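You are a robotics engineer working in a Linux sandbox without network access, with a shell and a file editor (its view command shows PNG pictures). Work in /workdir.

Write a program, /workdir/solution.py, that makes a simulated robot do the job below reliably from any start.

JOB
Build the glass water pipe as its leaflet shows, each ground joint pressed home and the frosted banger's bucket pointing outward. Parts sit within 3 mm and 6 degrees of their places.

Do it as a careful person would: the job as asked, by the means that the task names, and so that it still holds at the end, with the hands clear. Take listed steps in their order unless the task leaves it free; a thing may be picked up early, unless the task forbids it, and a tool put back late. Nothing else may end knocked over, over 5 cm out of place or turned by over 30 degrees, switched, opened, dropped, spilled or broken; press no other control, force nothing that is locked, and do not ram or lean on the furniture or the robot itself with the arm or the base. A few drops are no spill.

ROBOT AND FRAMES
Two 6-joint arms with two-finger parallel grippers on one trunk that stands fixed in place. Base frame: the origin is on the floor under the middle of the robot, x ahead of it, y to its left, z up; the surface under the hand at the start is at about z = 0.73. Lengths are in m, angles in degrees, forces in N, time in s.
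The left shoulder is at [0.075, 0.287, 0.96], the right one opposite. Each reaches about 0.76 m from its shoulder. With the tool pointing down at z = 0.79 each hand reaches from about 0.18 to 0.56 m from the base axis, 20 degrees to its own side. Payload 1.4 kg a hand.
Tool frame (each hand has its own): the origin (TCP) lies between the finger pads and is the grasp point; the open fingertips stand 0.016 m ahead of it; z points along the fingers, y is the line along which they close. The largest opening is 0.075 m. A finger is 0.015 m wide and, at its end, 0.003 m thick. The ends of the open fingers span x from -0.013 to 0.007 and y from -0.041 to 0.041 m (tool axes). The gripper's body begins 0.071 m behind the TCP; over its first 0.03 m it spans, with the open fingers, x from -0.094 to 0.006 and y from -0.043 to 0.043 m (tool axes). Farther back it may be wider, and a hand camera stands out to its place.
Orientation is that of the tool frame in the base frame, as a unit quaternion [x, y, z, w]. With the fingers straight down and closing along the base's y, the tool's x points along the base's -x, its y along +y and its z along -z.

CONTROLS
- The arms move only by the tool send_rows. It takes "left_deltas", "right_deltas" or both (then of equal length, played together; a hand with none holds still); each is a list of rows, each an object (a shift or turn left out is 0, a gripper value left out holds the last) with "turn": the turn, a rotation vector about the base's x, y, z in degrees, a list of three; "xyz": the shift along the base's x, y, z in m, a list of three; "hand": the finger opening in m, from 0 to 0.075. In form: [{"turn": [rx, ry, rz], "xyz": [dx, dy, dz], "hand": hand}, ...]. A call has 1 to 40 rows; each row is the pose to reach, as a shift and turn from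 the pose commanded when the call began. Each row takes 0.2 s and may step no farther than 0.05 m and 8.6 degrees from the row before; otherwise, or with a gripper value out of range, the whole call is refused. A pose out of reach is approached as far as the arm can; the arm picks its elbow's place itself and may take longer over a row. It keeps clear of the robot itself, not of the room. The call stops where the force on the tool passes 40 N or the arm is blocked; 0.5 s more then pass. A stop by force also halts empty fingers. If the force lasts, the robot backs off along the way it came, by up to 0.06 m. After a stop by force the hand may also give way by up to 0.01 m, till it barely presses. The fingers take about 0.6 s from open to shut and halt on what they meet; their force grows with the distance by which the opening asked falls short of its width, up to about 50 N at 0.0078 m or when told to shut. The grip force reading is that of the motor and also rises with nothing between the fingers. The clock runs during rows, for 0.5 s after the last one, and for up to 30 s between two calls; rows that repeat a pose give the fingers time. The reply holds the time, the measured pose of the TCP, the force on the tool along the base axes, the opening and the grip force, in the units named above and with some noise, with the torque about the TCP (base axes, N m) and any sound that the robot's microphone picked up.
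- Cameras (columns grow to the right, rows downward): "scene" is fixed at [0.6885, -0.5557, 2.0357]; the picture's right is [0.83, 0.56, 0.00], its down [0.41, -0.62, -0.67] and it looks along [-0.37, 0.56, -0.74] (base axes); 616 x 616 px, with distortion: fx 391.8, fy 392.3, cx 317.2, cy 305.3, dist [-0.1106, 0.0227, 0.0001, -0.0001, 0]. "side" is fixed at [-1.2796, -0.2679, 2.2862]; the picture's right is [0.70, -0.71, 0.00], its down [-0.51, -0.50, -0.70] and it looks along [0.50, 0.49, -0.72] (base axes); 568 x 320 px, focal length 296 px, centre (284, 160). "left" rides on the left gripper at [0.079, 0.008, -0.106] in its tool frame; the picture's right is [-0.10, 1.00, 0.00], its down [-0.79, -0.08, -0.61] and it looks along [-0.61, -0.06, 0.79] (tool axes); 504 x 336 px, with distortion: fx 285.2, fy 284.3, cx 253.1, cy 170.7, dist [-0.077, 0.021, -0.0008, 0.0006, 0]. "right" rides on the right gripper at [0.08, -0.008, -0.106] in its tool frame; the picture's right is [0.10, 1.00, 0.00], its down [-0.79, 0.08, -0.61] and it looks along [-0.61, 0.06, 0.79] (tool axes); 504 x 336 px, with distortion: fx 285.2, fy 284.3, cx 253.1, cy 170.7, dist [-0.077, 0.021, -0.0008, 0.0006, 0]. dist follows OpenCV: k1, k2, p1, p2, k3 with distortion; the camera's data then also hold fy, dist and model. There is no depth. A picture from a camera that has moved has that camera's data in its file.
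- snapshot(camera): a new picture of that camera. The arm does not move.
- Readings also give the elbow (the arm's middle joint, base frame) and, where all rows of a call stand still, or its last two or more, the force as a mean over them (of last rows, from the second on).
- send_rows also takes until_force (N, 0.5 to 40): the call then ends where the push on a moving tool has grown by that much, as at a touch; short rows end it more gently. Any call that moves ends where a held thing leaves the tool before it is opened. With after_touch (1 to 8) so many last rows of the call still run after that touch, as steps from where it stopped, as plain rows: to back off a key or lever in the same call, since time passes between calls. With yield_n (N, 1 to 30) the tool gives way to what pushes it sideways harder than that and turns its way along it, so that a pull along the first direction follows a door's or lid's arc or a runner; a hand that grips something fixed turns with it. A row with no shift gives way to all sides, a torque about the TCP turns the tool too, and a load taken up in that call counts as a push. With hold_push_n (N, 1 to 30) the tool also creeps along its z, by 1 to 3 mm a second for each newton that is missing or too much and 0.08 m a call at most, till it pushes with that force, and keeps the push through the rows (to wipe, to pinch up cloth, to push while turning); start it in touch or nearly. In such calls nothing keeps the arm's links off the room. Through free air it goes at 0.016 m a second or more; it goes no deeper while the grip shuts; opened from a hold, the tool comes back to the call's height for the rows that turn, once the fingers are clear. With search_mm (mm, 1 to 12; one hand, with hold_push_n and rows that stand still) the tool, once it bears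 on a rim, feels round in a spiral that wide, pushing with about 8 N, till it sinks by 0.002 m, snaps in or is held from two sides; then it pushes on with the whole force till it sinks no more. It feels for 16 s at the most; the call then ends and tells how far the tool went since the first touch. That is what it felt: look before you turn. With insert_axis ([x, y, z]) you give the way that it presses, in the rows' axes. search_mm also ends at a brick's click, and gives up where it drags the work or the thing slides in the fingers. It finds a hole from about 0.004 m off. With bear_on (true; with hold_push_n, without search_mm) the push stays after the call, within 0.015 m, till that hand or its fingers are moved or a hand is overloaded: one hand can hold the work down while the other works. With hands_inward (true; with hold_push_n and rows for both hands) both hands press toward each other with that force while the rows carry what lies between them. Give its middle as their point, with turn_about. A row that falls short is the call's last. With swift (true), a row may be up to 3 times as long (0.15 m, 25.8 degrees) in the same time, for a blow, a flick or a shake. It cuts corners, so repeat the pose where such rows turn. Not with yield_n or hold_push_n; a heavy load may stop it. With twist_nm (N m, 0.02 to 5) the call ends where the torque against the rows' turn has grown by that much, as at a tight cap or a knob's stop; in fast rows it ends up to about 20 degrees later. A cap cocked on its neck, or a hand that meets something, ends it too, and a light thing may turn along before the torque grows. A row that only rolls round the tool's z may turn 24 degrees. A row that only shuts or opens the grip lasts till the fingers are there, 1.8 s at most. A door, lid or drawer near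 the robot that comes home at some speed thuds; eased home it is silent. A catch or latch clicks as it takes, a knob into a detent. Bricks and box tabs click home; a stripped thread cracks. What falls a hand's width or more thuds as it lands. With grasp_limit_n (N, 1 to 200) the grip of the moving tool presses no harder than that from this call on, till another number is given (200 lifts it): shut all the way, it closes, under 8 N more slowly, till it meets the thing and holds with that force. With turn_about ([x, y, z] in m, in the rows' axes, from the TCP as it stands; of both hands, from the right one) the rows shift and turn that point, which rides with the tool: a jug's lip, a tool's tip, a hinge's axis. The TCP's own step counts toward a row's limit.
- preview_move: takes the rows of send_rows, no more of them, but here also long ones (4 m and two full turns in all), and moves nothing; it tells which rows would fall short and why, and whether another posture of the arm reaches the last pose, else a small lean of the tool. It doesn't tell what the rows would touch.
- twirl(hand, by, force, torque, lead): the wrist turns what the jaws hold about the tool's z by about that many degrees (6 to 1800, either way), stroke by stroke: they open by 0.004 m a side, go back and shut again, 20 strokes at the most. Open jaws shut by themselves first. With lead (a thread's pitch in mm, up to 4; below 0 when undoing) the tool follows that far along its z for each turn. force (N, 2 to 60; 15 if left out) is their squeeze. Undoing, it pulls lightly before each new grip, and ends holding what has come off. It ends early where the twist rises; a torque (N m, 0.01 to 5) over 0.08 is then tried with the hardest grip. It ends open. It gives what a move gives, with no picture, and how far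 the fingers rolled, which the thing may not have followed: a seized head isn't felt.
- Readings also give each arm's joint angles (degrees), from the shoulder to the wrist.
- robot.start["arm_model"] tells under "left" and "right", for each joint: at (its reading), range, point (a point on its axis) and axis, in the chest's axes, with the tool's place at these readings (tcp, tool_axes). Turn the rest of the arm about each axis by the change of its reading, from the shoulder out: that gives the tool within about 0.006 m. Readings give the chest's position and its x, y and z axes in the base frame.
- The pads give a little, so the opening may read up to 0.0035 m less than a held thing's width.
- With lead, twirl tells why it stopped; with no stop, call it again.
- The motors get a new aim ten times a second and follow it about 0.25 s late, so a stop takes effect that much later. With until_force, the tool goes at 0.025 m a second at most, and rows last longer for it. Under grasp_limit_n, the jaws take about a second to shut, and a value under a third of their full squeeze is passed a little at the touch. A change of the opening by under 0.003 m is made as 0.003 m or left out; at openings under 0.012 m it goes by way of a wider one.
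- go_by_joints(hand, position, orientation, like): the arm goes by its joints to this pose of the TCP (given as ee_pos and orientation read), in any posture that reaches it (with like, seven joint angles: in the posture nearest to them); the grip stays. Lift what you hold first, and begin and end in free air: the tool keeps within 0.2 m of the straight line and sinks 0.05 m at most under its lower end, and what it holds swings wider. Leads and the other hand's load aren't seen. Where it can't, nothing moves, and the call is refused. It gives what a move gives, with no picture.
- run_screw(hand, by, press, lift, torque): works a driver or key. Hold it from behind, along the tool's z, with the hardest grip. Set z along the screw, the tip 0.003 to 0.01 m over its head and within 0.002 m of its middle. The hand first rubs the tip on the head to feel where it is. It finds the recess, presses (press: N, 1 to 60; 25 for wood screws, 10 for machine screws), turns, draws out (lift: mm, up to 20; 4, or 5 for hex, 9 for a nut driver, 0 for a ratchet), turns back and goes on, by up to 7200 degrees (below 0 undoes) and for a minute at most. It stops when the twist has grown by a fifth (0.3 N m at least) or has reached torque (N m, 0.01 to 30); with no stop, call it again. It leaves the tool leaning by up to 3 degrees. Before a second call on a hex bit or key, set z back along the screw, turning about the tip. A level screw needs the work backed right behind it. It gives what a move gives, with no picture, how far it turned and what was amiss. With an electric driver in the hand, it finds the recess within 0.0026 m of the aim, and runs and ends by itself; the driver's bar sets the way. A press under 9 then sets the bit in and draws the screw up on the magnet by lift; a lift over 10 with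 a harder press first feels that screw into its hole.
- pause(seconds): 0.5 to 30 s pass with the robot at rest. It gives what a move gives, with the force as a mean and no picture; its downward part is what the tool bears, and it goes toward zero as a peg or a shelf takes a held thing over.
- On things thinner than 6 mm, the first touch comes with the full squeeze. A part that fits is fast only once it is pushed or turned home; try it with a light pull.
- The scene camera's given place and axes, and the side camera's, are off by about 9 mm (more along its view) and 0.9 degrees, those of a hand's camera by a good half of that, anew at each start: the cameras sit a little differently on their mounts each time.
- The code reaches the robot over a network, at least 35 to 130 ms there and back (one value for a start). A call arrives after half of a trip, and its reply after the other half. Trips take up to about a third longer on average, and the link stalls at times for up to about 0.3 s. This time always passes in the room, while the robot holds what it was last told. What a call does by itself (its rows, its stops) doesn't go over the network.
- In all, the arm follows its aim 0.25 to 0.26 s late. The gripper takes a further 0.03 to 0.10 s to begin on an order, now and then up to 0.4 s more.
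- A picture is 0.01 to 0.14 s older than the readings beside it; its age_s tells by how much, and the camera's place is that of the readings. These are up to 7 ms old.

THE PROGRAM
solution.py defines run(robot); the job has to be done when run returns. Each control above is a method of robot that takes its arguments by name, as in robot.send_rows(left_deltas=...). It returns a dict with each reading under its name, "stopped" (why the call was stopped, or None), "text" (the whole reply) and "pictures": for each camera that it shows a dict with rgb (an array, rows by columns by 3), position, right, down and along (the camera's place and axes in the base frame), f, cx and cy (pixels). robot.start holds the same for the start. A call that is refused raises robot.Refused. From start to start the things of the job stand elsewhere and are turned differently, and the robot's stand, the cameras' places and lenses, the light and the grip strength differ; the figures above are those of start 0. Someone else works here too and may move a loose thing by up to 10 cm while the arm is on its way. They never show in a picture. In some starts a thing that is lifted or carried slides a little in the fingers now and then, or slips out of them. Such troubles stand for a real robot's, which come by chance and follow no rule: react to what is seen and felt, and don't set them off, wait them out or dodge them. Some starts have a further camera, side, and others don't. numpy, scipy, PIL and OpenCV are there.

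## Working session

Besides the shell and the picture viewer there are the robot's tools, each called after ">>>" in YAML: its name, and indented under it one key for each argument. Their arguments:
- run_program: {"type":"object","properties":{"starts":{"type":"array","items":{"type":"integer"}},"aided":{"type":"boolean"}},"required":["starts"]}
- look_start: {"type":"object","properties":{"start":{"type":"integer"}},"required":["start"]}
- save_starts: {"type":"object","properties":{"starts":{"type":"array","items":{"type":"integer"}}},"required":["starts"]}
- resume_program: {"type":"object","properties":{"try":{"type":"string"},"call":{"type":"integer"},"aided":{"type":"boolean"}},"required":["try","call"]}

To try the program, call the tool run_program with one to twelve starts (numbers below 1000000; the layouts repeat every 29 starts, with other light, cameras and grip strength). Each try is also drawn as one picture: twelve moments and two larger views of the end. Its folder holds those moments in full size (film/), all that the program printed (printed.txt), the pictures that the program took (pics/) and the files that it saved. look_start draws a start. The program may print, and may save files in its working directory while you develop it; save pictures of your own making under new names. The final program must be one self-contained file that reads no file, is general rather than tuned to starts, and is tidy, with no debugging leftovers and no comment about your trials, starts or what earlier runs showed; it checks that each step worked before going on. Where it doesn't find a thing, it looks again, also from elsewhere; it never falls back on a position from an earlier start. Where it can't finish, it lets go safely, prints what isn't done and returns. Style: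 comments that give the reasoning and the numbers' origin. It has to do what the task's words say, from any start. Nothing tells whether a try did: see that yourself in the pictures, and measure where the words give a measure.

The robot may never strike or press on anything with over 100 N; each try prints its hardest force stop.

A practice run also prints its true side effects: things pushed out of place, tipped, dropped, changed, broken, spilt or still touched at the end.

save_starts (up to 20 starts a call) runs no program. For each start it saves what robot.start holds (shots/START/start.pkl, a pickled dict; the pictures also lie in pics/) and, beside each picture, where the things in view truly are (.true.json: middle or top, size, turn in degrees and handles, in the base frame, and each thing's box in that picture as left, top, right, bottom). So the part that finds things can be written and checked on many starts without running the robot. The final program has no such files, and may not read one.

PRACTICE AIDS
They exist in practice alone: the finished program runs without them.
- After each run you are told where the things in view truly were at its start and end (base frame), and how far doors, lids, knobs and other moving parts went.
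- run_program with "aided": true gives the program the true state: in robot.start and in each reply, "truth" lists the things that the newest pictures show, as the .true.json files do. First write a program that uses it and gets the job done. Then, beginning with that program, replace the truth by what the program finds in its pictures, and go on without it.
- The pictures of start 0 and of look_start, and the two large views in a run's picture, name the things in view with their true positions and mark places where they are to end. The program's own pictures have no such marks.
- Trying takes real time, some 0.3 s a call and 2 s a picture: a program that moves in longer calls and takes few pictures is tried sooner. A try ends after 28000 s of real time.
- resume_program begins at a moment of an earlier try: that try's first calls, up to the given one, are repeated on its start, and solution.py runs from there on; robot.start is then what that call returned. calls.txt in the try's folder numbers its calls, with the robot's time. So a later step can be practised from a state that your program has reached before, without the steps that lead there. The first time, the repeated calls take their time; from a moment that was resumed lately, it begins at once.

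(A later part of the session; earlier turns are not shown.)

```bash
cd /workdir; for s in 10 3; do echo "######## $s"; head -34 runs/010_start$s/printed.txt | cut -c1-420 | sed 's/the commanded pose now lies on the row.s line, as far along as the tool got//'; done
```

```text
######## 10
mode A (0.498, 0.02)
===== first diffuser plan 0.75 [ 60. -15. -30.]
  grip 0.0117 36.8  [ 0.2 -0.5 -1.5]
   truth lifted [0.42, 0.194, 0.805] tilt 1 yaw -85.0 [0.781, 0.829] est-true [-0.1  0.4 -0. ] est tilt 0.5 ([0.498, 0.02, 0.772], -90.0, 0)
   truth above [0.497, 0.02, 0.853] tilt 0 yaw -100.0 [0.83, 0.877] est-true [1.3 0.3 0.2] est tilt 0.1 ([0.498, 0.02, 0.772], -90.0, 0)
   truth at rim [0.498, 0.02, 0.843] tilt 0 yaw -100.0 [0.82, 0.867] est-true [ 0.6 -0.3  0.3] est tilt 0.4 ([0.498, 0.02, 0.772], -90.0, 0)
   before t=21.8  F [-1.1  0.   0.5] left [ 0.4 -0.1 32.8] open 0.0117
   down 14 t=23.8  F [ 0.6 -0.6  1.2] left [ 1.2 -0.9 15.2] open 0.0117
   down 3 t=25.1  F [0.5 0.  0.2] left [0.6 0.1 4.5] open 0.0117
   down -3 t=26.3  F [-0.4  0.   1.4] left [ 1.  -0.4 -0.5] open 0.0117
   down -8 t=27.5  F [-2.5  2.1  4.6] left [ 1.3 -0.8 -0.8] open 0.0117
   down -14 t=28.7  F [-3.   2.4  6. ] left [ 4.2 -2.8 -0.6] open 0.0117
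   truth touch [0.5, 0.018, 0.811] tilt 4 yaw -100.0 [0.787, 0.836] est-true [ 2.8 -1.5 -0.4] est tilt 1.3 ([0.498, 0.02, 0.772], -90.0, 0)
   push t=31.0  F [-6.9  4.9 11.8] left [ 34.4 -18.8  -3.4] open 0.0117
   truth pushed [0.514, 0.015, 0.817] tilt 45 yaw -111.0 [0.789, 0.844] est-true [ 15.4 -11.5 -10.8] est tilt 10.3 ([0.502, 0.02, 0.776], -90.0, 5)
   opened t=32.3  F [-1.9  1.8  5.3] left [ 27.2 -15.5 -22. ] open 0.0317
   truth released [0.503, 0.019, 0.812] tilt 28 yaw -116.0 [0.785, 0.839] est-true [-4.9  0.9 -1.5] est tilt 0.0 ([0.496, 0.021, 0.772], -90.0, 0)
===== reclaim catcher plan 1.03 [50.  2. 30.]
  grip 0.0211 34.4  [-3.   0.4  0.5]
   truth lifted [0.565, -0.163, 0.814] tilt 1 yaw -87.0 [0.781, 0.848] est-true [ 1.4 -0.8  1.2] est tilt 0.8 ([0.486, 0.026, 0.772], -90.0, 0)
   truth above [0.497, -0.066, 0.853] tilt 0 yaw -60.0 [0.819, 0.886] est-true [-0.3  7.1  0.3] est tilt 0.4 ([0.486, 0.026, 0.772], -90.0, 0)
   truth at rim [0.498, -0.059, 0.843] tilt 0 yaw -60.0 [0.81, 0.877] est-true [-1.   6.2  0.7] est tilt 0.2 ([0.486, 0.026, 0.772], -90.0, 0)
   before t=54.4  F [0.6 0.1 1.6] left [-1.2  7.2 25.2] open 0.0211
   down 10 t=56.1  F [-3.1 -2.1  2.5] left [ 6.  11.1 22.8] open 0.0211
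   down 3 t=57.3  F [1.6 0.3 1.8] left [10.1 12.2 17.2] open 0.0211
   down -3 t=58.5  F [0.7 0.2 1.3] left [10.8 11.3  9.2] open 0.0211
   down -8 t=59.6  F [1.  0.5 1. ] left [10.8 11.5  4.2] open 0.0211
   down -14 t=60.8  F [-0.9 -0.6  4.5] left [11.4 11.3  1.8] open 0.0211
   truth touch [0.509, -0.056, 0.821] tilt 1 yaw -60.0 [0.787, 0.855] est-true [-1.3  6.5  0. ] est tilt 2.8 ([0.486, 0.026, 0.772], -90.0, 0)
   push t=63.2  F [0.8 0.2 4.4] left [ 19.3  15.3 -38.9] open 0.0211
   truth pushed [0.517, -0.053, 0.78] tilt 3 yaw -61.0 [0.746, 0.814] est-true [-1.3  7.1  0.7] est tilt 4.9 ([0.486, 0.026, 0.772], -90.0, 0)
   opened t=64.5  F [ 0.2 -0.7  2.3] left [ 19.6  14.5 -39.2] open 0.042
   truth released [0.517, -0.054, 0.775] tilt 0 yaw -61.0 [0.742, 0.809] est-true [-18.9  -6.1  43.5] est tilt 0.0 ([0.485, 0.025, 0.772], -90.0, 0)
===== long downstem plan 1.04 [ 55.  -5. -20.]
######## 3
mode B (0.448, 0.07)
===== first diffuser plan 0.75 [ 60.  43. -30.]
  grip 0.0113 37.2  [1.  0.1 0.3]
   truth lifted [0.376, 0.239, 0.805] tilt 3 yaw -77.0 [0.78, 0.829] est-true [-1.3  2.4 -0.5] est tilt 0.5 ([0.448, 0.07, 0.772], -90.0, 0)
   truth above [0.444, 0.07, 0.852] tilt 1 yaw -152.0 [0.828, 0.876] est-true [ 3.2 -0.9  0.5] est tilt 0.2 ([0.448, 0.07, 0.772], -90.0, 0)
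   truth at rim [0.451, 0.071, 0.844] tilt 0 yaw -151.0 [0.821, 0.868] est-true [ 2.5 -2.3  0.9] est tilt 0.4 ([0.448, 0.07, 0.772], -90.0, 0)
   before t=28.6  F [ 1.8 -0.1  0.5] left [ 5.7 -1.2 34.4] open 0.0113
   search t=47.9 the left tool went since the first touch: [-0.0006, 0.0005, -0.0003] F [ 3.2 -1.4  6. ] left [ 25.7 -15.3  26.4] open 0.0109
   truth pushed [0.462, 0.065, 0.839] tilt 3 yaw -151.0 [0.814, 0.863] est-true [ 6.2 -7.9 -1.8] est tilt 16.5 ([0.448, 0.07, 0.772], -90.0, 0)
   opened t=49.3  F [1.3 0.5 4.8] left [ 0.4 -4.2 -9.9] open 0.032
   truth released [0.446, 0.071, 0.81] tilt 0 yaw -151.0 [0.787, 0.834] est-true [ 2.  -1.1  0.5] est tilt 0.0 ([0.447, 0.071, 0.772], -90.0, 0)
===== reclaim catcher plan 1.02 [50. -7. 40.]
  grip 0.0211 35.9  [-2.2  0.2 -1.1]
   truth lifted [0.52, -0.153, 0.814] tilt 1 yaw -97.0 [0.78, 0.847] est-true [ 1.8 -1.2  0.2] est tilt 0.9 ([0.438, 0.075, 0.772], -87.0, 0)
   truth above [0.447, -0.014, 0.852] tilt 1 yaw -50.0 [0.818, 0.885] est-true [0.4 3.1 0.6] est tilt 0.4 ([0.438, 0.075, 0.772], -87.0, 0)
   truth at rim [0.448, -0.012, 0.844] tilt 1 yaw -50.0 [0.81, 0.878] est-true [0.4 3.  1.2] est tilt 0.4 ([0.438, 0.075, 0.772], -87.0, 0)
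   before t=71.3  F [-0.1 -0.2  1.4] left [ 0.3  0.9 26.7] open 0.0211
   search t=90.3 the right tool went since the first touch: [0.0002, -0.0003, 0.0004] F [-0.7 -3.4 11.2] left [18.3 18.2 25. ] open 0.0211
   truth pushed [0.457, -0.007, 0.842] tilt 4 yaw -53.0 [0.807, 0.877] est-true [ 1.4 12.4  1.5] est tilt 16.3 ([0.438, 0.075, 0.772], -87.0, 0)
   opened t=91.7  F [0.  0.2 1.3] left [-36.9  -6.4 -43.4] open 0.0417
   truth released [0.386, -0.085, 0.744] tilt 90 yaw 118.0 [0.724, 0.763] est-true [62.1 74.9 74.5] est tilt 0.0 ([0.438, 0.075, 0.772], -87.0, 0)
===== long downstem plan 1.02 [ 55.   3. -20.]
  grip 0.0218 36.3 stops so far: 1, the hardest at 40 N [3.5 0.2 0.6]
   truth lifted [0.495, 0.267, 0.818] tilt 1 yaw -77.0 [0.777, 0.859] est-true [-1.4  0.9  0.8] est tilt 1.0 ([0.438, 0.075, 0.772], -87.0, 0)
   truth above [0.448, 0.15, 0.86] tilt 1 yaw -100.0 [0.819, 0.901] est-true [-0.1 -1.   1.3] est tilt 0.3 ([0.438, 0.075, 0.772], -87.0, 0)
   truth at rim [0.448, 0.15, 0.851] tilt 1 yaw -100.0 [0.81, 0.892] est-true [ 0.4 -1.8  1.1] est tilt 0.0 ([0.438, 0.075, 0.772], -87.0, 0)
   before t=120.2 stops so far: 1, the hardest at 40 N F [-0.9 -0.2 -1.5] left [ 0.6 -1.7 61.6] open 0.0218
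   search t=133.1 stops so far: 1, the hardest at 40 N F [0.2 0.5 2.1] left [10.7 -6.6 -8.1] open 0.0218
   truth pushed [0.457, 0.145, 0.783] tilt 2 yaw -99.0 [0.742, 0.824] est-true [ 0.9 -2.1  0.2] est tilt 2.4 ([0.438, 0.076, 0.772], -87.0, 0)
   opened t=134.5 stops so far: 1, the hardest at 40 N F [-0.1 -0.1  0.1] left [  5.8  -5.5 -13.4] open 0.0437
   truth released [0.458, 0.145, 0.783] tilt 0 yaw -99.0 [0.742, 0.823] est-true [-10.1   4.9   7.5] est tilt 0.0 ([0.438, 0.076, 0.772], -87.0, 0)
===== frosted banger plan 0.92 [60. 13. 20.]
  grip 0.0257 36.3 stops so far: 2, the hardest at 40 N [14.  -4.5 -6.7]
   truth lifted [0.45, -0.171, 0.807] tilt 2 yaw -96.0 [0.779, 0.835] est-true [ 2.1 -3.5  2.5] est tilt 1.7 ([0.438, 0.076, 0.772], -87.0, 0)
```

```bash
cd /workdir; f(){ cut -c1-330 | sed 's/the commanded pose now lies on the row.s line, as far along as the tool got//; s/stops so far: [0-9]*\(, the hardest at 40 N\)\?//; s/(\[0.*$//'; }; echo "### 17"; grep -A9 "green chamber" runs/010_start17/printed.txt | f; echo "### 27"; head -24 runs/010_start27/printed.txt | f; grep -h -i -o "sound[^|]*\|click[^|]*\|thud[^|]*\|heard[^|]*" runs/010_*/printed.txt | cut -c1-60 | sort | uniq -c | sort -rn | head; grep -h "=====" runs/010_start17/printed.txt
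```

```text
### 17
===== green chamber plan 1.09 [ 25.  13. -40.]
  grip 0.0315 32.3  [ 2.4 -4.8 -0.8]
   truth lifted [0.412, 0.413, 0.825] tilt 6 yaw -80.0 [0.781, 0.868] est-true [17.6 -8.1 -1.9] est tilt 0.5 []
   truth above [0.393, 0.034, 0.933] tilt 7 yaw -134.0 [0.889, 0.977] est-true [  6.1 -13.8  -1.6] est tilt 0.2 
   truth at rim [0.4, 0.023, 0.918] tilt 7 yaw -134.0 [0.874, 0.962] est-true [  5.7 -14.2  -0.9] est tilt 0.4 
   before t=397.9  F [ 2.8 -0.7 -0.5] left [  7.5 -11.8  22.6] open 0.0315
   search t=410.6  F [-0.3  0.3 -0.6] left [  4.9 -10.4 -53.7] open 0.0315
   truth pushed [0.398, 0.025, 0.842] tilt 7 yaw -133.0 [0.798, 0.886] est-true [  5.6 -15.1  -1.2] est tilt 0.3 
   opened t=411.8  F [ 0.5 -0.1  0.3] left [  6.7 -11.9 -53.2] open 0.0574
   truth released [0.401, 0.027, 0.834] tilt 0 yaw -130.0 [0.794, 0.875] est-true [-3.  -6.3 60.5] est tilt 0.0 
### 27
mode D (0.448, -0.08)
===== first diffuser plan 0.75 [ 60. -56. -40.]
  grip 0.0118 32.9  [-2.2  0.9 -1. ]
   truth lifted [0.348, 0.112, 0.806] tilt 1 yaw -86.0 [0.782, 0.83] est-true [ 1.2  0.8 -1. ] est tilt 0.1 
   truth above [0.448, -0.082, 0.851] tilt 1 yaw -73.0 [0.827, 0.875] est-true [1.9 0.2 3. ] est tilt 0.1 
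   truth at rim [0.447, -0.082, 0.839] tilt 1 yaw -73.0 [0.815, 0.863] est-true [1.8 1.  2.6] est tilt 0.1 
   before t=25.2  F [-0.4 -0.1 -0.3] left [ 0.6 -0.9 31.1] open 0.0117
   push8 t=29.9  F [-2.1  3.   4.9] left [ 12.5 -10.1   3. ] open 0.0117
   truth touch [0.454, -0.085, 0.813] tilt 16 yaw -75.0 [0.785, 0.84] est-true [ 7.  -4.3  0.4] est tilt 4.1 
   push20 t=32.2  F [-4.2  5.1 10.9] left [ 31.  -25.8  -1.8] open 0.0118
   truth pushed [0.461, -0.091, 0.815] tilt 44 yaw -82.0 [0.785, 0.844] est-true [ 15.9 -12.4  -5.9] est tilt 10.8 
   opened t=33.6  F [-1.8  1.7  4.8] left [ 25.9 -22.3 -15.6] open 0.0322
   truth released [0.453, -0.084, 0.812] tilt 23 yaw -73.0 [0.784, 0.841] est-true [-4.9  3.9 -1.5] est tilt 0.0 
===== reclaim catcher plan 1.08 [35. -6. 20.]
  grip 0.021 33.1  [ 3.3  0.5 -1.7]
   truth lifted [0.509, -0.25, 0.817] tilt 2 yaw -115.0 [0.783, 0.851] est-true [ 5.8 -0.8 -0.9] est tilt 0.7 []
   truth above [0.445, -0.161, 0.856] tilt 2 yaw -89.0 [0.822, 0.89] est-true [ 4.2  3.3 -0.1] est tilt 0.1 
   truth at rim [0.446, -0.161, 0.843] tilt 2 yaw -89.0 [0.809, 0.877] est-true [ 5.1  3.2 -1.2] est tilt 0.5 
   before t=58.3  F [-3.1 -1.1 -1.3] left [ 2.5  2.2 23.3] open 0.0192
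   push8 t=63.1  F [0.9 0.2 0.9] left [ 11.2   2.7 -20.3] open 0.019
   truth touch [0.452, -0.162, 0.8] tilt 5 yaw -89.0 [0.765, 0.835] est-true [ 7.2  3.6 -1.1] est tilt 1.1 
   push20 t=65.4  F [-2.9 -0.5  9.2] left [ 31.7   9.7 -44.8] open 0.019
   truth pushed [0.471, -0.155, 0.776] tilt 1 yaw -89.0 [0.742, 0.809] est-true [ 6.7  4.1 -1.3] est tilt 5.6 
   opened t=66.8  F [0.1 0.8 3.4] left [ 24.5   8.3 -56.5] open 0.0421
      1 heard: thud F [-0.4  1.3  1.3] left [-73.8  29.6  -5.5] open
      1 heard: thud F [ 0.1 -0.2  3.1] left [-20.8  22.7  -1.9] open
===== first diffuser plan 0.75 [ 60.  53. -40.]
===== reclaim catcher plan 1.07 [35. -5. 40.]
===== long downstem plan 1.01 [ 50.  -7. -30.]
===== frosted banger plan 0.92 [60. 15. 10.]
===== blue chamber plan 1.01 [45. 45. 40.]
===== small ash catcher plan 1.13 [ 25.   3. -30.]
===== banger liner plan 0.53 [60. -5. 30.]
===== second diffuser plan 0.75 [60. 55. 40.]
===== short downstem plan 1.09 [25. -7. 10.]
===== bubble cap plan 1.11 [20. 15. 30.]
===== green chamber plan 1.09 [ 25.  13. -40.]
===== round bowl plan 0.89 [ 10.   3. -10.]
===== straight mouthpiece plan 1.04 [35. 15. 40.]
===== bowl lid plan 0.73 [ 60. -47. -40.]
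```

```bash
cd /workdir; cat > /tmp/t.py <<'EOF'
from devload import *
import collections,re
C=collections.Counter()
for p in glob.glob('runs/010_*/rec.pkl'):
    R=load(p)
    for e in R['rec']:
        for l in e['r']['text'].split('\n'):
            C[re.sub(r'[-\d.]+','#',l)[:150]]+=1
for k,v in C.most_common(): print(v,k)
print([k for k in e['r']])
EOF
python3 /tmp/t.py
```

```text
1179 clock: #
1179 left_ee_pos: [#, #, #]
1179 left_orientation: [#, #, #, #]
1179 left_contact_force: [#, #, #]
1179 left_torque: [#, #, #]
1179 left_opening: #
1179 left_finger_force: #
1179 left_joint angles: [#, #, #, #, #, #, #]
1179 left_elbow: [#, #, #]
1179 right_ee_pos: [#, #, #]
1179 right_orientation: [#, #, #, #]
1179 right_contact_force: [#, #, #]
1179 right_torque: [#, #, #]
1179 right_opening: #
1179 right_finger_force: #
1179 right_joint angles: [#, #, #, #, #, #, #]
1179 right_elbow: [#, #, #]
1179 chest position: [#, #, #]
1179 chest axes: [[#, #, #], [#, #, #], [#, #, #]]
602 right joints allow a turn about the tool's z of: [#, #]
595 stops so far: #, the hardest at # N
594 head pan, tilt: [#, #]
577 left joints allow a turn about the tool's z of: [#, #]
500 taken
207 stops so far: #
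187 left_mean force: [#, #, #]
187 right_mean force: [#, #, #]
8 right hand out of reach, approached as far as the arm can: row # (row #: the arm would meet the robot's body; short by # m and # degrees)
6 left hand out of reach, approached as far as the arm can: row # (row #: the arm would meet the robot's body; short by # m and # degrees)
6 the right tool went since the first touch: [#, #, #]
5 the left tool went since the first touch: [#, #, #]
4 stopped in row # (left hand): the force on the tool passed its limit at # N (the readings are from after the stop); the commanded pose is now the meas
3 right hand out of reach, approached as far as the arm can: row # (row #: joint # at its end (# is at the shoulder); short by # m and # degrees)
2 heard: thud
2 stopped in row # (left hand): the held thing left the tool; the commanded pose is now the measured one
2 stopped in row # (right hand): the force on the tool passed its limit at # N (the readings are from after the stop); the commanded pose is now the mea
1 stopped in row # (left hand): the force on the tool changed by as much as was asked; the commanded pose now lies on the row's line, as far along as th
1 stopped in row # (right hand): the arm was blocked; the commanded pose is now the measured one
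1 right hand out of reach, approached as far as the arm can: row # (row #: the arm can't take that pose from this posture; short by # m and # degrees)
1 stopped in row # (right hand): it sank and bears again, or is held from two sides; the commanded pose is now the measured one
1 the right forearm leant on something, up to # N
1 stopped in row # (right hand): the held thing left the tool; the commanded pose is now the measured one
['stopped', 'text', 'clock', 'left_ee_pos', 'left_orientation', 'left_contact_force', 'left_torque', 'left_opening', 'left_finger_force', 'left_joint angles', 'left_elbow', 'right_ee_pos', 'right_orientation', 'right_contact_force', 'right_torque', 'right_opening', 'right_finger_force', 'right_joint angles', 'right_elbow', "left joints allow a turn about the tool's z of", 'chest position', 'chest axes', 'stops so far', 'truth']
```

```bash
cd /workdir; cat > /tmp/t.py <<'EOF'
from devload import *
np.set_printoptions(precision=2,suppress=True,linewidth=160)
def P(r,n): return frame(r[n+'_ee_pos'],Rotation.from_quat(r[n+'_orientation']).as_matrix())
out=[]
for p in glob.glob('runs/009_*/rec.pkl')+glob.glob('runs/010_*/rec.pkl'):
    R=load(p);aim={n:P(R['start'],n) for n in('left','right')}
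    for e in R['rec']:
        if e['call']!='send_rows':continue
        r=e['r']
        for n,s in(('left',1),('right',-1)):
            rows=e['args'].get(n+'_deltas')
            if not rows: continue
            if 'hold_push_n' in e['args'] or 'out of reach' in r['text'] or 'row\'s line' in r['text']: aim[n]=None
            elif r['stopped']: aim[n]=P(r,n)
            elif aim[n] is not None:
                aim[n]=frame(aim[n][:3,3]+rows[-1]['xyz'],turn(np.array(rows[-1]['turn'])*DEG)@aim[n][:3,:3])
                q=joints_for(s,P(r,n));qc=joints_for(s,aim[n]);T,pts,ax=forward(s,q)
                F=np.array(r[n+'_contact_force']);M=np.array(r[n+'_torque'])
                tau=(np.cross(ax,T[:3,3]-pts)@F+ax@M)
                out.append(np.r_[s,(qc-q)/DEG,tau,gravity_torques(T,pts,ax),len(out)])
O=np.array(out);print(O.shape)
for j in range(6):
    d,t=O[:,1+j],O[:,7+j];A=np.c_[d,np.ones(len(d))];c=np.linalg.lstsq(A,t,rcond=None)[0]
    print(j+1,'dq mean %.2f sd %.2f'%(d.mean(),d.std()),'pct',np.percentile(d,[2,25,50,75,98]),'tau sd %.2f'%t.std(),'K Nm/rad %.1f'%(c[0]/DEG),'off %.2f'%c[1],'res %.3f'%(t-A@c).std(),'corr grav %.2f'%np.corrcoef(d,O[:,13+j])[0,1])
im=np.full((600,1500,3),255,'u1')
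for j in range(6):
    d,t=O[:,1+j],O[:,7+j];x0,y0=j%3*500+250,j//3*300+150
    cv2.line(im,(x0-240,y0),(x0+240,y0),(200,200,200));cv2.line(im,(x0,y0-140),(x0,y0+140),(200,200,200))
    for a,b,s in zip(d,t,O[:,0]): cv2.circle(im,(int(x0+np.clip(a*80,-240,240)),int(y0-np.clip(b*(50 if j<3 else 200),-140,140))),1,(255,0,0) if s>0 else (0,0,255))
cv2.imwrite('/tmp/a.png',im)
EOF
python3 /tmp/t.py
```

```text
(413, 20)
1 dq mean -0.08 sd 0.27 pct [-0.68 -0.26 -0.05  0.09  0.47] tau sd 0.23 K Nm/rad -3.9 off -0.03 res 0.234 corr grav nan
2 dq mean 0.40 sd 0.58 pct [-0.6   0.04  0.34  0.67  1.89] tau sd 0.67 K Nm/rad -34.0 off 0.19 res 0.574 corr grav 0.04
3 dq mean -0.47 sd 0.93 pct [-2.92 -0.83 -0.2   0.16  0.72] tau sd 0.70 K Nm/rad -14.5 off -0.02 res 0.654 corr grav -0.27
4 dq mean 0.05 sd 1.13 pct [-2.25 -0.56  0.01  0.57  2.16] tau sd 0.43 K Nm/rad -0.5 off 0.06 res 0.434 corr grav -0.28
5 dq mean 0.11 sd 0.37 pct [-0.71 -0.1   0.13  0.35  0.8 ] tau sd 0.10 K Nm/rad -1.5 off 0.01 res 0.100 corr grav -0.05
6 dq mean 0.19 sd 0.49 pct [-0.55 -0.14  0.05  0.5   1.33] tau sd 0.05 K Nm/rad -0.6 off -0.00 res 0.048 corr grav -0.36
numpy/lib/_function_base_impl.py:3065: RuntimeWarning: invalid value encountered in divide
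  c /= stddev[:, None]
numpy/lib/_function_base_impl.py:3066: RuntimeWarning: invalid value encountered in divide
  c /= stddev[None, :]
```

View /tmp/a.png

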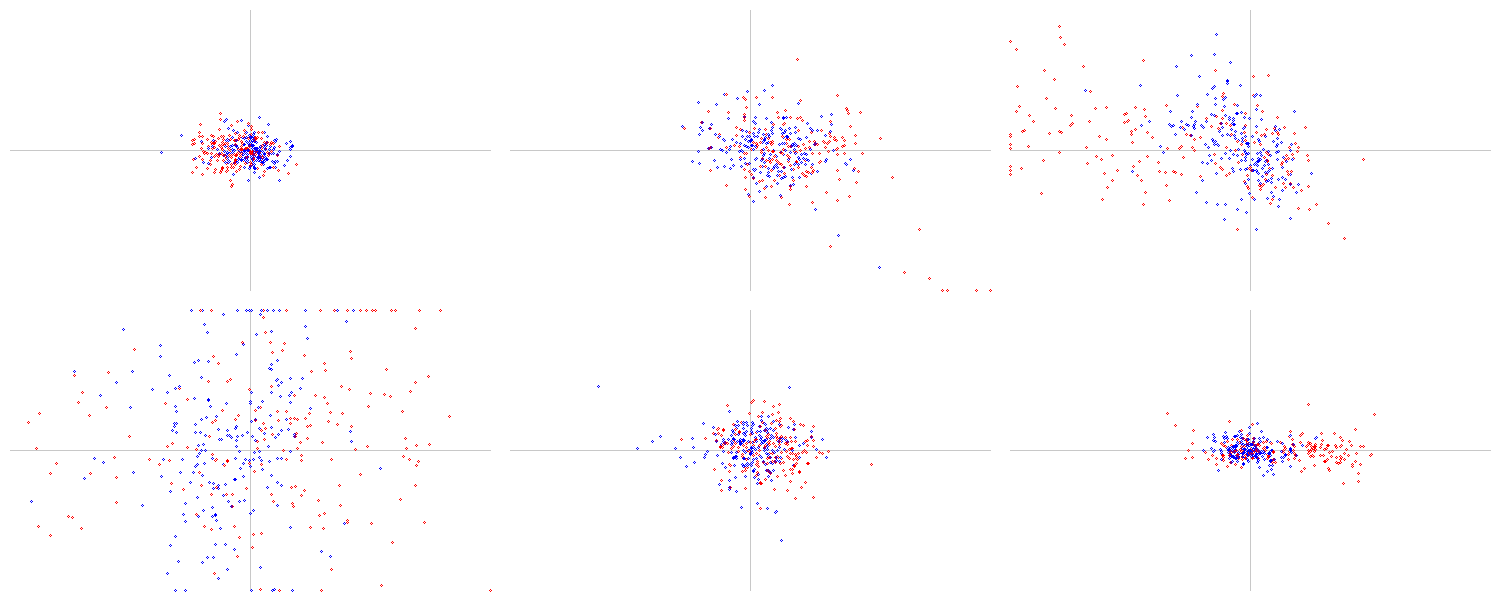

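```bash
cd /workdir; python3 - <<'EOF'
s=open('devrec.py').read()
s=s.replace("s.world=None;s.tag=''","s.world=None;s.hands=None;s.tag=''").replace("            REC.append(e)","            if s.hands is not None: e['aim']={a.name:p.copy() for a,p in s.hands.aim.items()}\n            REC.append(e)")
s=s.replace("keys=('clock',","keys=('stops so','clock',")
open('devrec.py','w').write(s)
s=open('devsetup.py').read().replace("robot.world=w","robot.world=w;robot.hands=H");open('devsetup.py','w').write(s)
EOF
cat > e7.py <<'EOF'
def main(robot):
    w=World();H=Hands(robot,w);robot.world=w;robot.hands=H;A=list(w.arms.values())
    def both(f,**k): return H.play({a:f(a) for a in A},**k)
    def goq(qs,n=1):
        return both(lambda a:[forward(a.side,qs[a])[0]]*n)
    for x,p in((.36,10),(.5,45)):
        robot.tag='go';H.play({a:H.steps(a,[frame((x,.24*a.side,.98),tool_axes(-.2*a.side,p*DEG))]) for a in A},{a:0 for a in A})
        q0={a:joints_for(a.side,H.aim[a]) for a in A};robot.tag='tri%d'%p
        for d in list(np.arange(.4,2.5,.4))+list(np.arange(2,-2.5,-.4))+list(np.arange(-2,.1,.4)):
            goq({a:q0[a]+d*DEG*np.array([.5,.5,-.5,1,1,1]) for a in A})
        robot.tag='pause%d'%p
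        for _ in range(3): robot.pause(seconds=1)
    for x,p,yaw in((.30,10,0),(.33,30,0),(.33,35,-45),(.33,45,45)):
        robot.tag='go'
        for a in A:
            T=frame((x,.2*a.side,.752),tool_axes(heading((x-.06,-.1*a.side))+yaw*DEG*a.side,p*DEG))
            H.move(a,shifted(T,(0,0,.15)),shifted(T,(0,0,.02)))
        T0=dict(H.aim);robot.tag='push%d_%d'%(p,yaw)
        for d in list(range(10,62,5))+list(range(55,5,-10)):
            r=both(lambda a:[shifted(T0[a],(0,0,-d*MM))]*3);print(p,yaw,d,[(np.round((a.read-T0[a])[:3,3]*1e3,1).tolist(),r[a.name+'_mean force'] if a.name+'_mean force' in r else H.force(a)) for a in A],brief(r))
            if r['stopped']: break
        robot.tag='go';H.play({a:H.steps(a,[shifted(a.pose,(0,0,.15))]) for a in A})
EOF
./mk.sh devsetup.py e7.py; python3 -c "
from show_truth import things
for s in range(29):
    T=things(s);print(s,[(t['name'][:2],t['centre'][:2]) for t in T if t['name'] in('pipe base','first bamboo rack','second bamboo rack')])" | head -30
```

```text
0 [('pi', [0.448, 0.02]), ('fi', [0.407, 0.281])]
1 [('fi', [0.478, 0.345]), ('pi', [0.498, 0.07])]
2 [('fi', [0.523, 0.252]), ('se', [0.551, -0.302])]
3 [('fi', [0.421, 0.32]), ('pi', [0.448, 0.07]), ('se', [0.453, -0.213])]
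4 [('fi', [0.467, 0.279]), ('se', [0.493, -0.24])]
5 [('fi', [0.492, 0.34]), ('se', [0.484, -0.209])]
6 [('se', [0.381, -0.221]), ('pi', [0.398, 0.02])]
7 [('fi', [0.405, 0.276]), ('pi', [0.448, -0.03])]
8 [('fi', [0.478, 0.343]), ('se', [0.486, -0.192])]
9 [('fi', [0.454, 0.304]), ('se', [0.43, -0.232])]
10 [('fi', [0.478, 0.267]), ('se', [0.51, -0.233])]
11 [('pi', [0.398, 0.02]), ('fi', [0.371, 0.264])]
12 [('se', [0.453, -0.305]), ('pi', [0.448, -0.03])]
13 [('pi', [0.498, 0.12]), ('fi', [0.426, 0.413])]
14 [('se', [0.384, -0.316]), ('pi', [0.398, -0.03])]
15 [('se', [0.492, -0.209]), ('fi', [0.505, 0.306])]
16 [('fi', [0.476, 0.332])]
17 [('pi', [0.398, 0.02]), ('se', [0.408, -0.229])]
18 [('se', [0.392, -0.245]), ('pi', [0.398, 0.02])]
19 [('pi', [0.398, 0.07]), ('se', [0.405, -0.209])]
20 [('pi', [0.398, 0.07]), ('se', [0.391, -0.221])]
21 [('pi', [0.498, 0.07]), ('se', [0.486, -0.191])]
22 [('fi', [0.485, 0.301]), ('se', [0.499, -0.24])]
23 [('se', [0.428, -0.305]), ('pi', [0.448, -0.03])]
24 [('pi', [0.398, -0.03]), ('se', [0.407, -0.284])]
25 [('fi', [0.428, 0.345]), ('se', [0.453, -0.209])]
26 [('pi', [0.498, 0.12]), ('fi', [0.478, 0.395])]
27 [('se', [0.461, -0.322]), ('pi', [0.448, -0.08])]
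28 [('pi', [0.498, 0.07]), ('fi', [0.519, 0.361]), ('se', [0.492, -0.21])]
```

>>> run_program:
  starts: [2,31]

```text
start 2: the program ran to its end; ended at 126 s after 102 calls; force stops 4, the hardest at 47 N; side effects: none; picture: runs/011_start2/film.png
truly, at the start (base frame, m): honeycomb diffuser middle [0.443, 0.205, 0.757], turned -108.0 degrees; honeycomb diffuser middle [0.483, -0.364, 0.757], turned -95.0 degrees; long downstem middle [0.561, 0.168, 0.774], turned -108.0 degrees; reclaim catcher middle [0.619, -0.24, 0.771], turned -95.0 degrees; blue chamber middle [0.606, -0.375, 0.778], turned -95.0 degrees; small ash catcher middle [0.582, 0.233, 0.777], turned -108.0 degrees; frosted banger middle [0.555, -0.259, 0.765], turned -95.0 degrees; short downstem middle [0.502, 0.187, 0.766], turned -108.0 degrees; green chamber middle [0.602, 0.298, 0.778], turned -108.0 degrees; round bowl middle [0.523, 0.252, 0.762], turned -107.0 degrees; straight mouthpiece middle [0.612, -0.308, 0.787], turned -95.0 degrees; first bamboo rack middle [0.523, 0.252, 0.744], turned -108.0 degrees; second bamboo rack middle [0.551, -0.302, 0.744], turned -95.0 degrees
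truly, at the end (base frame, m): honeycomb diffuser middle [0.443, 0.205, 0.757], turned -108.0 degrees; honeycomb diffuser middle [0.483, -0.364, 0.757], turned -95.0 degrees; banger liner middle [0.495, -0.228, 0.752], turned -95.0 degrees; bubble cap middle [0.489, -0.296, 0.771], turned -95.0 degrees; long downstem middle [0.561, 0.168, 0.774], turned -108.0 degrees; reclaim catcher middle [0.619, -0.24, 0.771], turned -95.0 degrees; blue chamber middle [0.606, -0.375, 0.778], turned -95.0 degrees; small ash catcher middle [0.582, 0.233, 0.777], turned -108.0 degrees; frosted banger middle [0.555, -0.259, 0.765], turned -95.0 degrees; short downstem middle [0.502, 0.187, 0.766], turned -108.0 degrees; green chamber middle [0.602, 0.298, 0.778], turned -108.0 degrees; round bowl middle [0.523, 0.252, 0.762], turned -107.0 degrees; straight mouthpiece middle [0.612, -0.308, 0.787], turned -95.0 degrees; first bamboo rack middle [0.523, 0.252, 0.744], turned -108.0 degrees; second bamboo rack middle [0.551, -0.302, 0.744], turned -95.0 degrees; pipe base middle [0.548, -0.03, 0.772], turned -90.0 degrees
12])] 
30 0 25 [([1.2, 0.7, -24.7], [-2.99, 0.97, 9.45]), ([1.0, 1.6, -23.4], [-5.67, -1.87, 14.09])] 
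30 0 30 [([1.2, 1.0, -25.3], [-7.25, 2.44, 20.9]), ([1.2, 1.2, -24.1], [-8.83, -2.22, 23.56])] 
30 0 35 [([1.4, 1.1, -25.8], [-11.62, 4.1, 30.67]), ([1.2, 1.1, -24.6], [-12.1, -3.48, 32.42])] 
30 0 40 [([1.3, 1.4, -24.7], [-14.1, 5.78, 36.3]), ([0.7, 1.7, -23.0], [-13.3, -4.97, 38.44])] stopped in row 3 (right hand): the force on the tool passed its limit at 47 N (the readings are from after the stop); the commanded pose is now the measured one
35 -45 10 [([-1.1, 0.9, -12.2], [0.3, -0.62, 0.94]), ([-1.8, -2.6, -13.5], [-0.93, 0.52, 1.48])] 
35 -45 15 [([-0.3, 0.9, -17.0], [-0.45, -0.53, 1.24]), ([-1.1, -2.2, -18.6], [-0.1, -0.16, 1.56])] 
35 -45 20 [([0.2, 0.8, -21.6], [0.28, -0.27, 1.44]), ([-0.7, -2.5, -23.8], [-0.01, 0.53, 1.63])] 
35 -45 25 [([-1.1, 1.1, -25.6], [-1.39, 0.67, 6.15]), ([-0.7, -1.3, -25.1], [-1.9, -1.84, 8.16])] 
35 -45 30 [([-1.5, 0.3, -26.3], [-3.77, 3.05, 12.57]), ([-0.9, -1.3, -25.7], [-4.49, -4.14, 15.62])] 
35 -45 35 [([-1.5, 0.2, -27.0], [-6.51, 5.7, 20.47]), ([-0.8, -1.5, -26.3], [-6.88, -5.94, 23.49])] 
35 -45 40 [([-1.2, 0.1, -27.5], [-8.84, 8.36, 28.58]), ([-0.7, -1.6, -27.2], [-8.52, -8.67, 29.83])] 
35 -45 45 [([-2.9, 0.5, -30.0], [-10.32, 10.83, 34.59]), ([-2.6, -2.2, -30.2], [-10.95, -10.74, 35.15])] 
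35 -45 50 [([-1.7, 0.2, -26.3], array([-1.3,  2.5,  4.1])), ([-1.1, -1.9, -25.4], array([-1.1, -1.7,  5.8]))] stopped in row 2 (right hand): the force on the tool passed its limit at 44 N (the readings are from after the stop); the commanded pose is now the measured one
45 45 10 [([-1.3, -1.2, -12.1], [-0.41, -0.29, 1.24]), ([-2.4, 0.7, -14.1], [-0.01, 0.46, 0.86])] 
45 45 15 [([-1.7, -1.0, -17.7], [-0.19, -0.17, 1.27]), ([-2.7, 0.6, -19.2], [-0.34, -0.38, 0.35])] 
45 45 20 [([-1.7, -0.9, -23.0], [-1.14, -0.29, 1.26]), ([-2.1, 0.6, -22.5], [-2.51, -0.06, 4.6])] 
45 45 25 [([-1.7, -0.7, -24.7], [-3.24, -0.5, 7.68]), ([-2.0, 0.5, -23.0], [-5.68, -0.09, 10.89])] 
45 45 30 [([-1.7, -0.8, -25.1], [-8.54, -1.2, 16.59]), ([-2.1, 0.9, -23.9], [-11.16, 1.32, 20.79])] 
45 45 35 [([-1.6, -0.8, -25.9], [-13.3, -2.26, 24.29]), ([-2.1, 0.9, -24.6], [-15.68, 2.81, 29.58])] 
45 45 40 [([-2.3, -1.0, -24.7], array([-2.2, -1.7,  2.8])), ([-2.8, 1.1, -22.8], array([-1.9,  2. ,  4.6]))] stopped in row 2 (right hand): the force on the tool passed its limit at 44 N (the readings are from after the stop); the commanded pose is now the measured one

start 31: the program ran to its end; ended at 126 s after 107 calls; force stops 3, the hardest at 46 N; side effects: none; picture: runs/011_start31/film.png
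truly, at the start (base frame, m): honeycomb diffuser middle [0.443, 0.205, 0.757], turned -108.0 degrees; honeycomb diffuser middle [0.483, -0.364, 0.757], turned -95.0 degrees; banger liner middle [0.495, -0.228, 0.752], turned -95.0 degrees; bowl lid middle [0.464, 0.27, 0.764], turned -108.0 degrees; long downstem middle [0.561, 0.168, 0.774], turned -108.0 degrees; reclaim catcher middle [0.619, -0.24, 0.771], turned -95.0 degrees; blue chamber middle [0.606, -0.375, 0.778], turned -95.0 degrees; small ash catcher middle [0.582, 0.233, 0.777], turned -108.0 degrees; frosted banger middle [0.555, -0.259, 0.765], turned -95.0 degrees; short downstem middle [0.502, 0.187, 0.766], turned -108.0 degrees; green chamber middle [0.602, 0.298, 0.778], turned -108.0 degrees; round bowl middle [0.523, 0.252, 0.762], turned -107.0 degrees; straight mouthpiece middle [0.612, -0.308, 0.787], turned -95.0 degrees; first bamboo rack middle [0.523, 0.252, 0.744], turned -108.0 degrees; second bamboo rack middle [0.551, -0.302, 0.744], turned -95.0 degrees
truly, at the end (base frame, m): honeycomb diffuser middle [0.443, 0.205, 0.757], turned -108.0 degrees; honeycomb diffuser middle [0.483, -0.364, 0.757], turned -95.0 degrees; banger liner middle [0.495, -0.228, 0.752], turned -95.0 degrees; bubble cap middle [0.489, -0.296, 0.771], turned -95.0 degrees; bowl lid middle [0.464, 0.27, 0.764], turned -108.0 degrees; long downstem middle [0.561, 0.168, 0.774], turned -108.0 degrees; reclaim catcher middle [0.619, -0.24, 0.771], turned -95.0 degrees; blue chamber middle [0.606, -0.375, 0.778], turned -95.0 degrees; small ash catcher middle [0.582, 0.233, 0.777], turned -108.0 degrees; frosted banger middle [0.555, -0.259, 0.765], turned -95.0 degrees; short downstem middle [0.502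, 0.187, 0.766], turned -108.0 degrees; green chamber middle [0.602, 0.298, 0.778], turned -108.0 degrees; round bowl middle [0.523, 0.252, 0.762], turned -107.0 degrees; straight mouthpiece middle [0.612, -0.308, 0.787], turned -95.0 degrees; first bamboo rack middle [0.523, 0.252, 0.744], turned -108.0 degrees; second bamboo rack middle [0.551, -0.302, 0.744], turned -95.0 degrees
 0.1, -18.5], [-0.29, 0.18, 1.14])] 
30 0 25 [([0.7, -0.4, -24.5], [-0.7, -0.35, 2.12]), ([1.3, 0.5, -22.6], [-0.75, 0.09, 3.9])] 
30 0 30 [([0.8, -0.1, -25.0], [-3.23, 0.3, 9.96]), ([1.0, 0.4, -23.4], [-5.33, -1.8, 14.03])] 
30 0 35 [([0.8, -0.2, -25.4], [-7.99, 2.66, 22.8]), ([1.0, 0.8, -23.9], [-7.23, -2.51, 20.96])] 
30 0 40 [([0.8, -0.7, -26.0], [-11.25, 4.02, 30.91]), ([1.0, 1.0, -25.0], [-12.67, -4.26, 35.07])] 
30 0 45 [([0.1, -0.7, -24.8], [-13.66, 5.21, 35.85]), ([0.8, 0.4, -23.1], [-13.16, -4.17, 39.49])] stopped in row 3 (right hand): the force on the tool passed its limit at 46 N (the readings are from after the stop); the commanded pose is now the measured one
35 -45 10 [([1.4, 1.9, -11.6], [0.3, 0.08, 1.13]), ([-1.2, -0.8, -14.7], [0.08, 0.66, 0.9])] 
35 -45 15 [([1.3, 1.6, -17.4], [-0.16, 0.14, 1.46]), ([-1.4, -0.6, -19.0], [0.0, 0.27, 1.11])] 
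35 -45 20 [([1.6, 1.3, -21.9], [0.16, -0.43, 0.83]), ([-1.2, -0.4, -23.6], [0.05, -0.24, 0.86])] 
35 -45 25 [([0.7, 1.3, -25.8], [-0.57, 0.74, 2.77]), ([-1.0, -0.3, -25.1], [-2.77, -1.75, 8.04])] 
35 -45 30 [([0.5, 1.3, -26.2], [-2.78, 2.64, 11.84]), ([-1.2, 0.2, -25.8], [-4.52, -4.11, 16.88])] 
35 -45 35 [([0.5, 1.0, -26.6], [-5.17, 4.35, 18.15]), ([-1.3, 0.2, -26.4], [-6.1, -5.88, 23.03])] 
35 -45 40 [([0.7, 1.5, -27.4], [-8.96, 8.26, 27.64]), ([-1.1, -0.1, -27.2], [-8.92, -9.54, 31.6])] 
35 -45 45 [([0.3, 1.7, -26.1], [-11.28, 11.03, 36.12]), ([-1.4, -0.5, -25.2], [-12.0, -11.61, 37.21])] stopped in row 3 (right hand): the force on the tool passed its limit at 43 N (the readings are from after the stop); the commanded pose is now the measured one
45 45 10 [([-0.7, 0.6, -11.1], [-0.23, -0.24, 1.48]), ([-1.2, 0.3, -14.7], [-0.12, 0.61, 1.61])] 
45 45 15 [([-1.2, -0.1, -17.3], [-0.55, 0.32, 1.31]), ([-1.4, -0.0, -20.0], [-0.29, -0.28, 1.59])] 
45 45 20 [([-1.2, 0.6, -22.4], [-0.38, 0.16, 0.96]), ([-1.5, 0.2, -22.8], [-3.71, 0.05, 6.95])] 
45 45 25 [([-1.7, 1.1, -24.9], [-3.53, -0.17, 8.34]), ([-1.6, -0.4, -23.2], [-6.25, 0.38, 14.09])] 
45 45 30 [([-1.5, 1.4, -25.4], [-7.84, -0.31, 14.26]), ([-1.9, -0.0, -24.0], [-11.56, 1.55, 21.84])] 
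45 45 35 [([-1.3, 1.1, -25.7], [-12.45, -1.88, 23.14]), ([-1.8, -0.0, -25.0], [-17.1, 2.81, 31.5])] 
45 45 40 [([-1.9, 1.3, -24.7], array([-2. , -2.2,  3. ])), ([-2.4, 0.4, -22.8], array([-2.5,  0.9,  2.7]))] stopped in row 2 (right hand): the force on the tool passed its limit at 45 N (the readings are from after the stop); the commanded pose is now the measured one
```

```bash
cd /workdir; cat > /tmp/t.py <<'EOF'
from devload import *
np.set_printoptions(precision=2,suppress=True,linewidth=160)
def P(r,n): return frame(r[n+'_ee_pos'],Rotation.from_quat(r[n+'_orientation']).as_matrix())
im=np.full((900,1500,3),255,'u1');cols=[(255,0,0),(0,0,255),(0,160,0),(200,0,200)]
k=0
for p in sorted(glob.glob('runs/011_*/rec.pkl')):
  R=load(p)
  for n,s in(('left',1),('right',-1)):
    rows=[];tri=[]
    for e in R['rec']:
        if e['call']!='send_rows' or e['r']['stopped'] or n+'_deltas' not in e['args']:continue
        r=e['r'];a=e['aim'][n];d=e['args'][n+'_deltas'][-1];a=frame(a[:3,3]+d['xyz'],turn(np.array(d['turn'])*DEG)@a[:3,:3])
        q=joints_for(s,P(r,n));qc=joints_for(s,a);T,pts,ax=forward(s,q)
        if e['tag'].startswith('push'):
            F=np.array(r[n+'_mean force']);M=np.array(r[n+'_torque'])
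            if F[2]>4: rows.append(np.r_[(qc-q)/DEG,np.cross(ax,T[:3,3]-pts)@F+ax@M])
        if e['tag']=='tri10': tri.append(np.r_[qc/DEG,q/DEG])
    O=np.array(rows);tri=np.array(tri);Ks=[]
    for j in range(6):
        d,t=O[:,j],O[:,6+j];A=np.c_[t,np.ones(len(d))];c=np.linalg.lstsq(A,d,rcond=None)[0];Ks.append((-1/c[0]/DEG,c[1],(d-A@c).std()))
        x0,y0=j*250+125,150
        cv2.line(im,(x0-120,y0),(x0+120,y0),(200,200,200));cv2.line(im,(x0,y0-140),(x0,y0+140),(200,200,200))
        for a,b in zip(d,t): cv2.circle(im,(int(x0+a*20),int(y0-b*(12 if j<3 else 30))),2,cols[k])
        x0,y0=j%3*500+250,450+j//3*300;m=tri[:,j].mean()
        cv2.line(im,(x0-140,y0+140),(x0+140,y0-140),(200,200,200));sc=100 if j<3 else 50
        cv2.polylines(im,[np.c_[x0+(tri[:,j]-m)*sc,y0-(tri[:,6+j]-m)*sc].astype('i')],False,cols[k])
    print(p,n);print(np.array(Ks).T);k+=1
cv2.imwrite('/tmp/a.png',im)
EOF
python3 /tmp/t.py
```

```text
runs/011_start2/rec.pkl left
[[116.52  73.01  74.59  13.89  30.17  15.12]
 [ -0.08  -0.6   -0.2   -0.11  -0.1   -0.07]
 [  0.17   0.6    0.18   0.75   0.47   0.16]]
runs/011_start2/rec.pkl right
[[ 91.18  72.22 107.21  12.8   32.78  20.22]
 [ -0.06  -0.74   0.     0.02  -0.07  -0.04]
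 [  0.18   0.75   0.18   0.93   0.43   0.16]]
runs/011_start31/rec.pkl left
[[121.58  68.68 100.28  16.2   42.8   14.86]
 [ -0.01  -0.39   0.02  -1.28  -0.     0.16]
 [  0.15   0.4    0.15   1.     0.28   0.24]]
runs/011_start31/rec.pkl right
[[108.44  67.88  82.2   14.85  27.66  25.51]
 [ -0.08  -0.83  -0.04  -1.    -0.04   0.04]
 [  0.16   0.64   0.29   1.22   0.43   0.17]]
```

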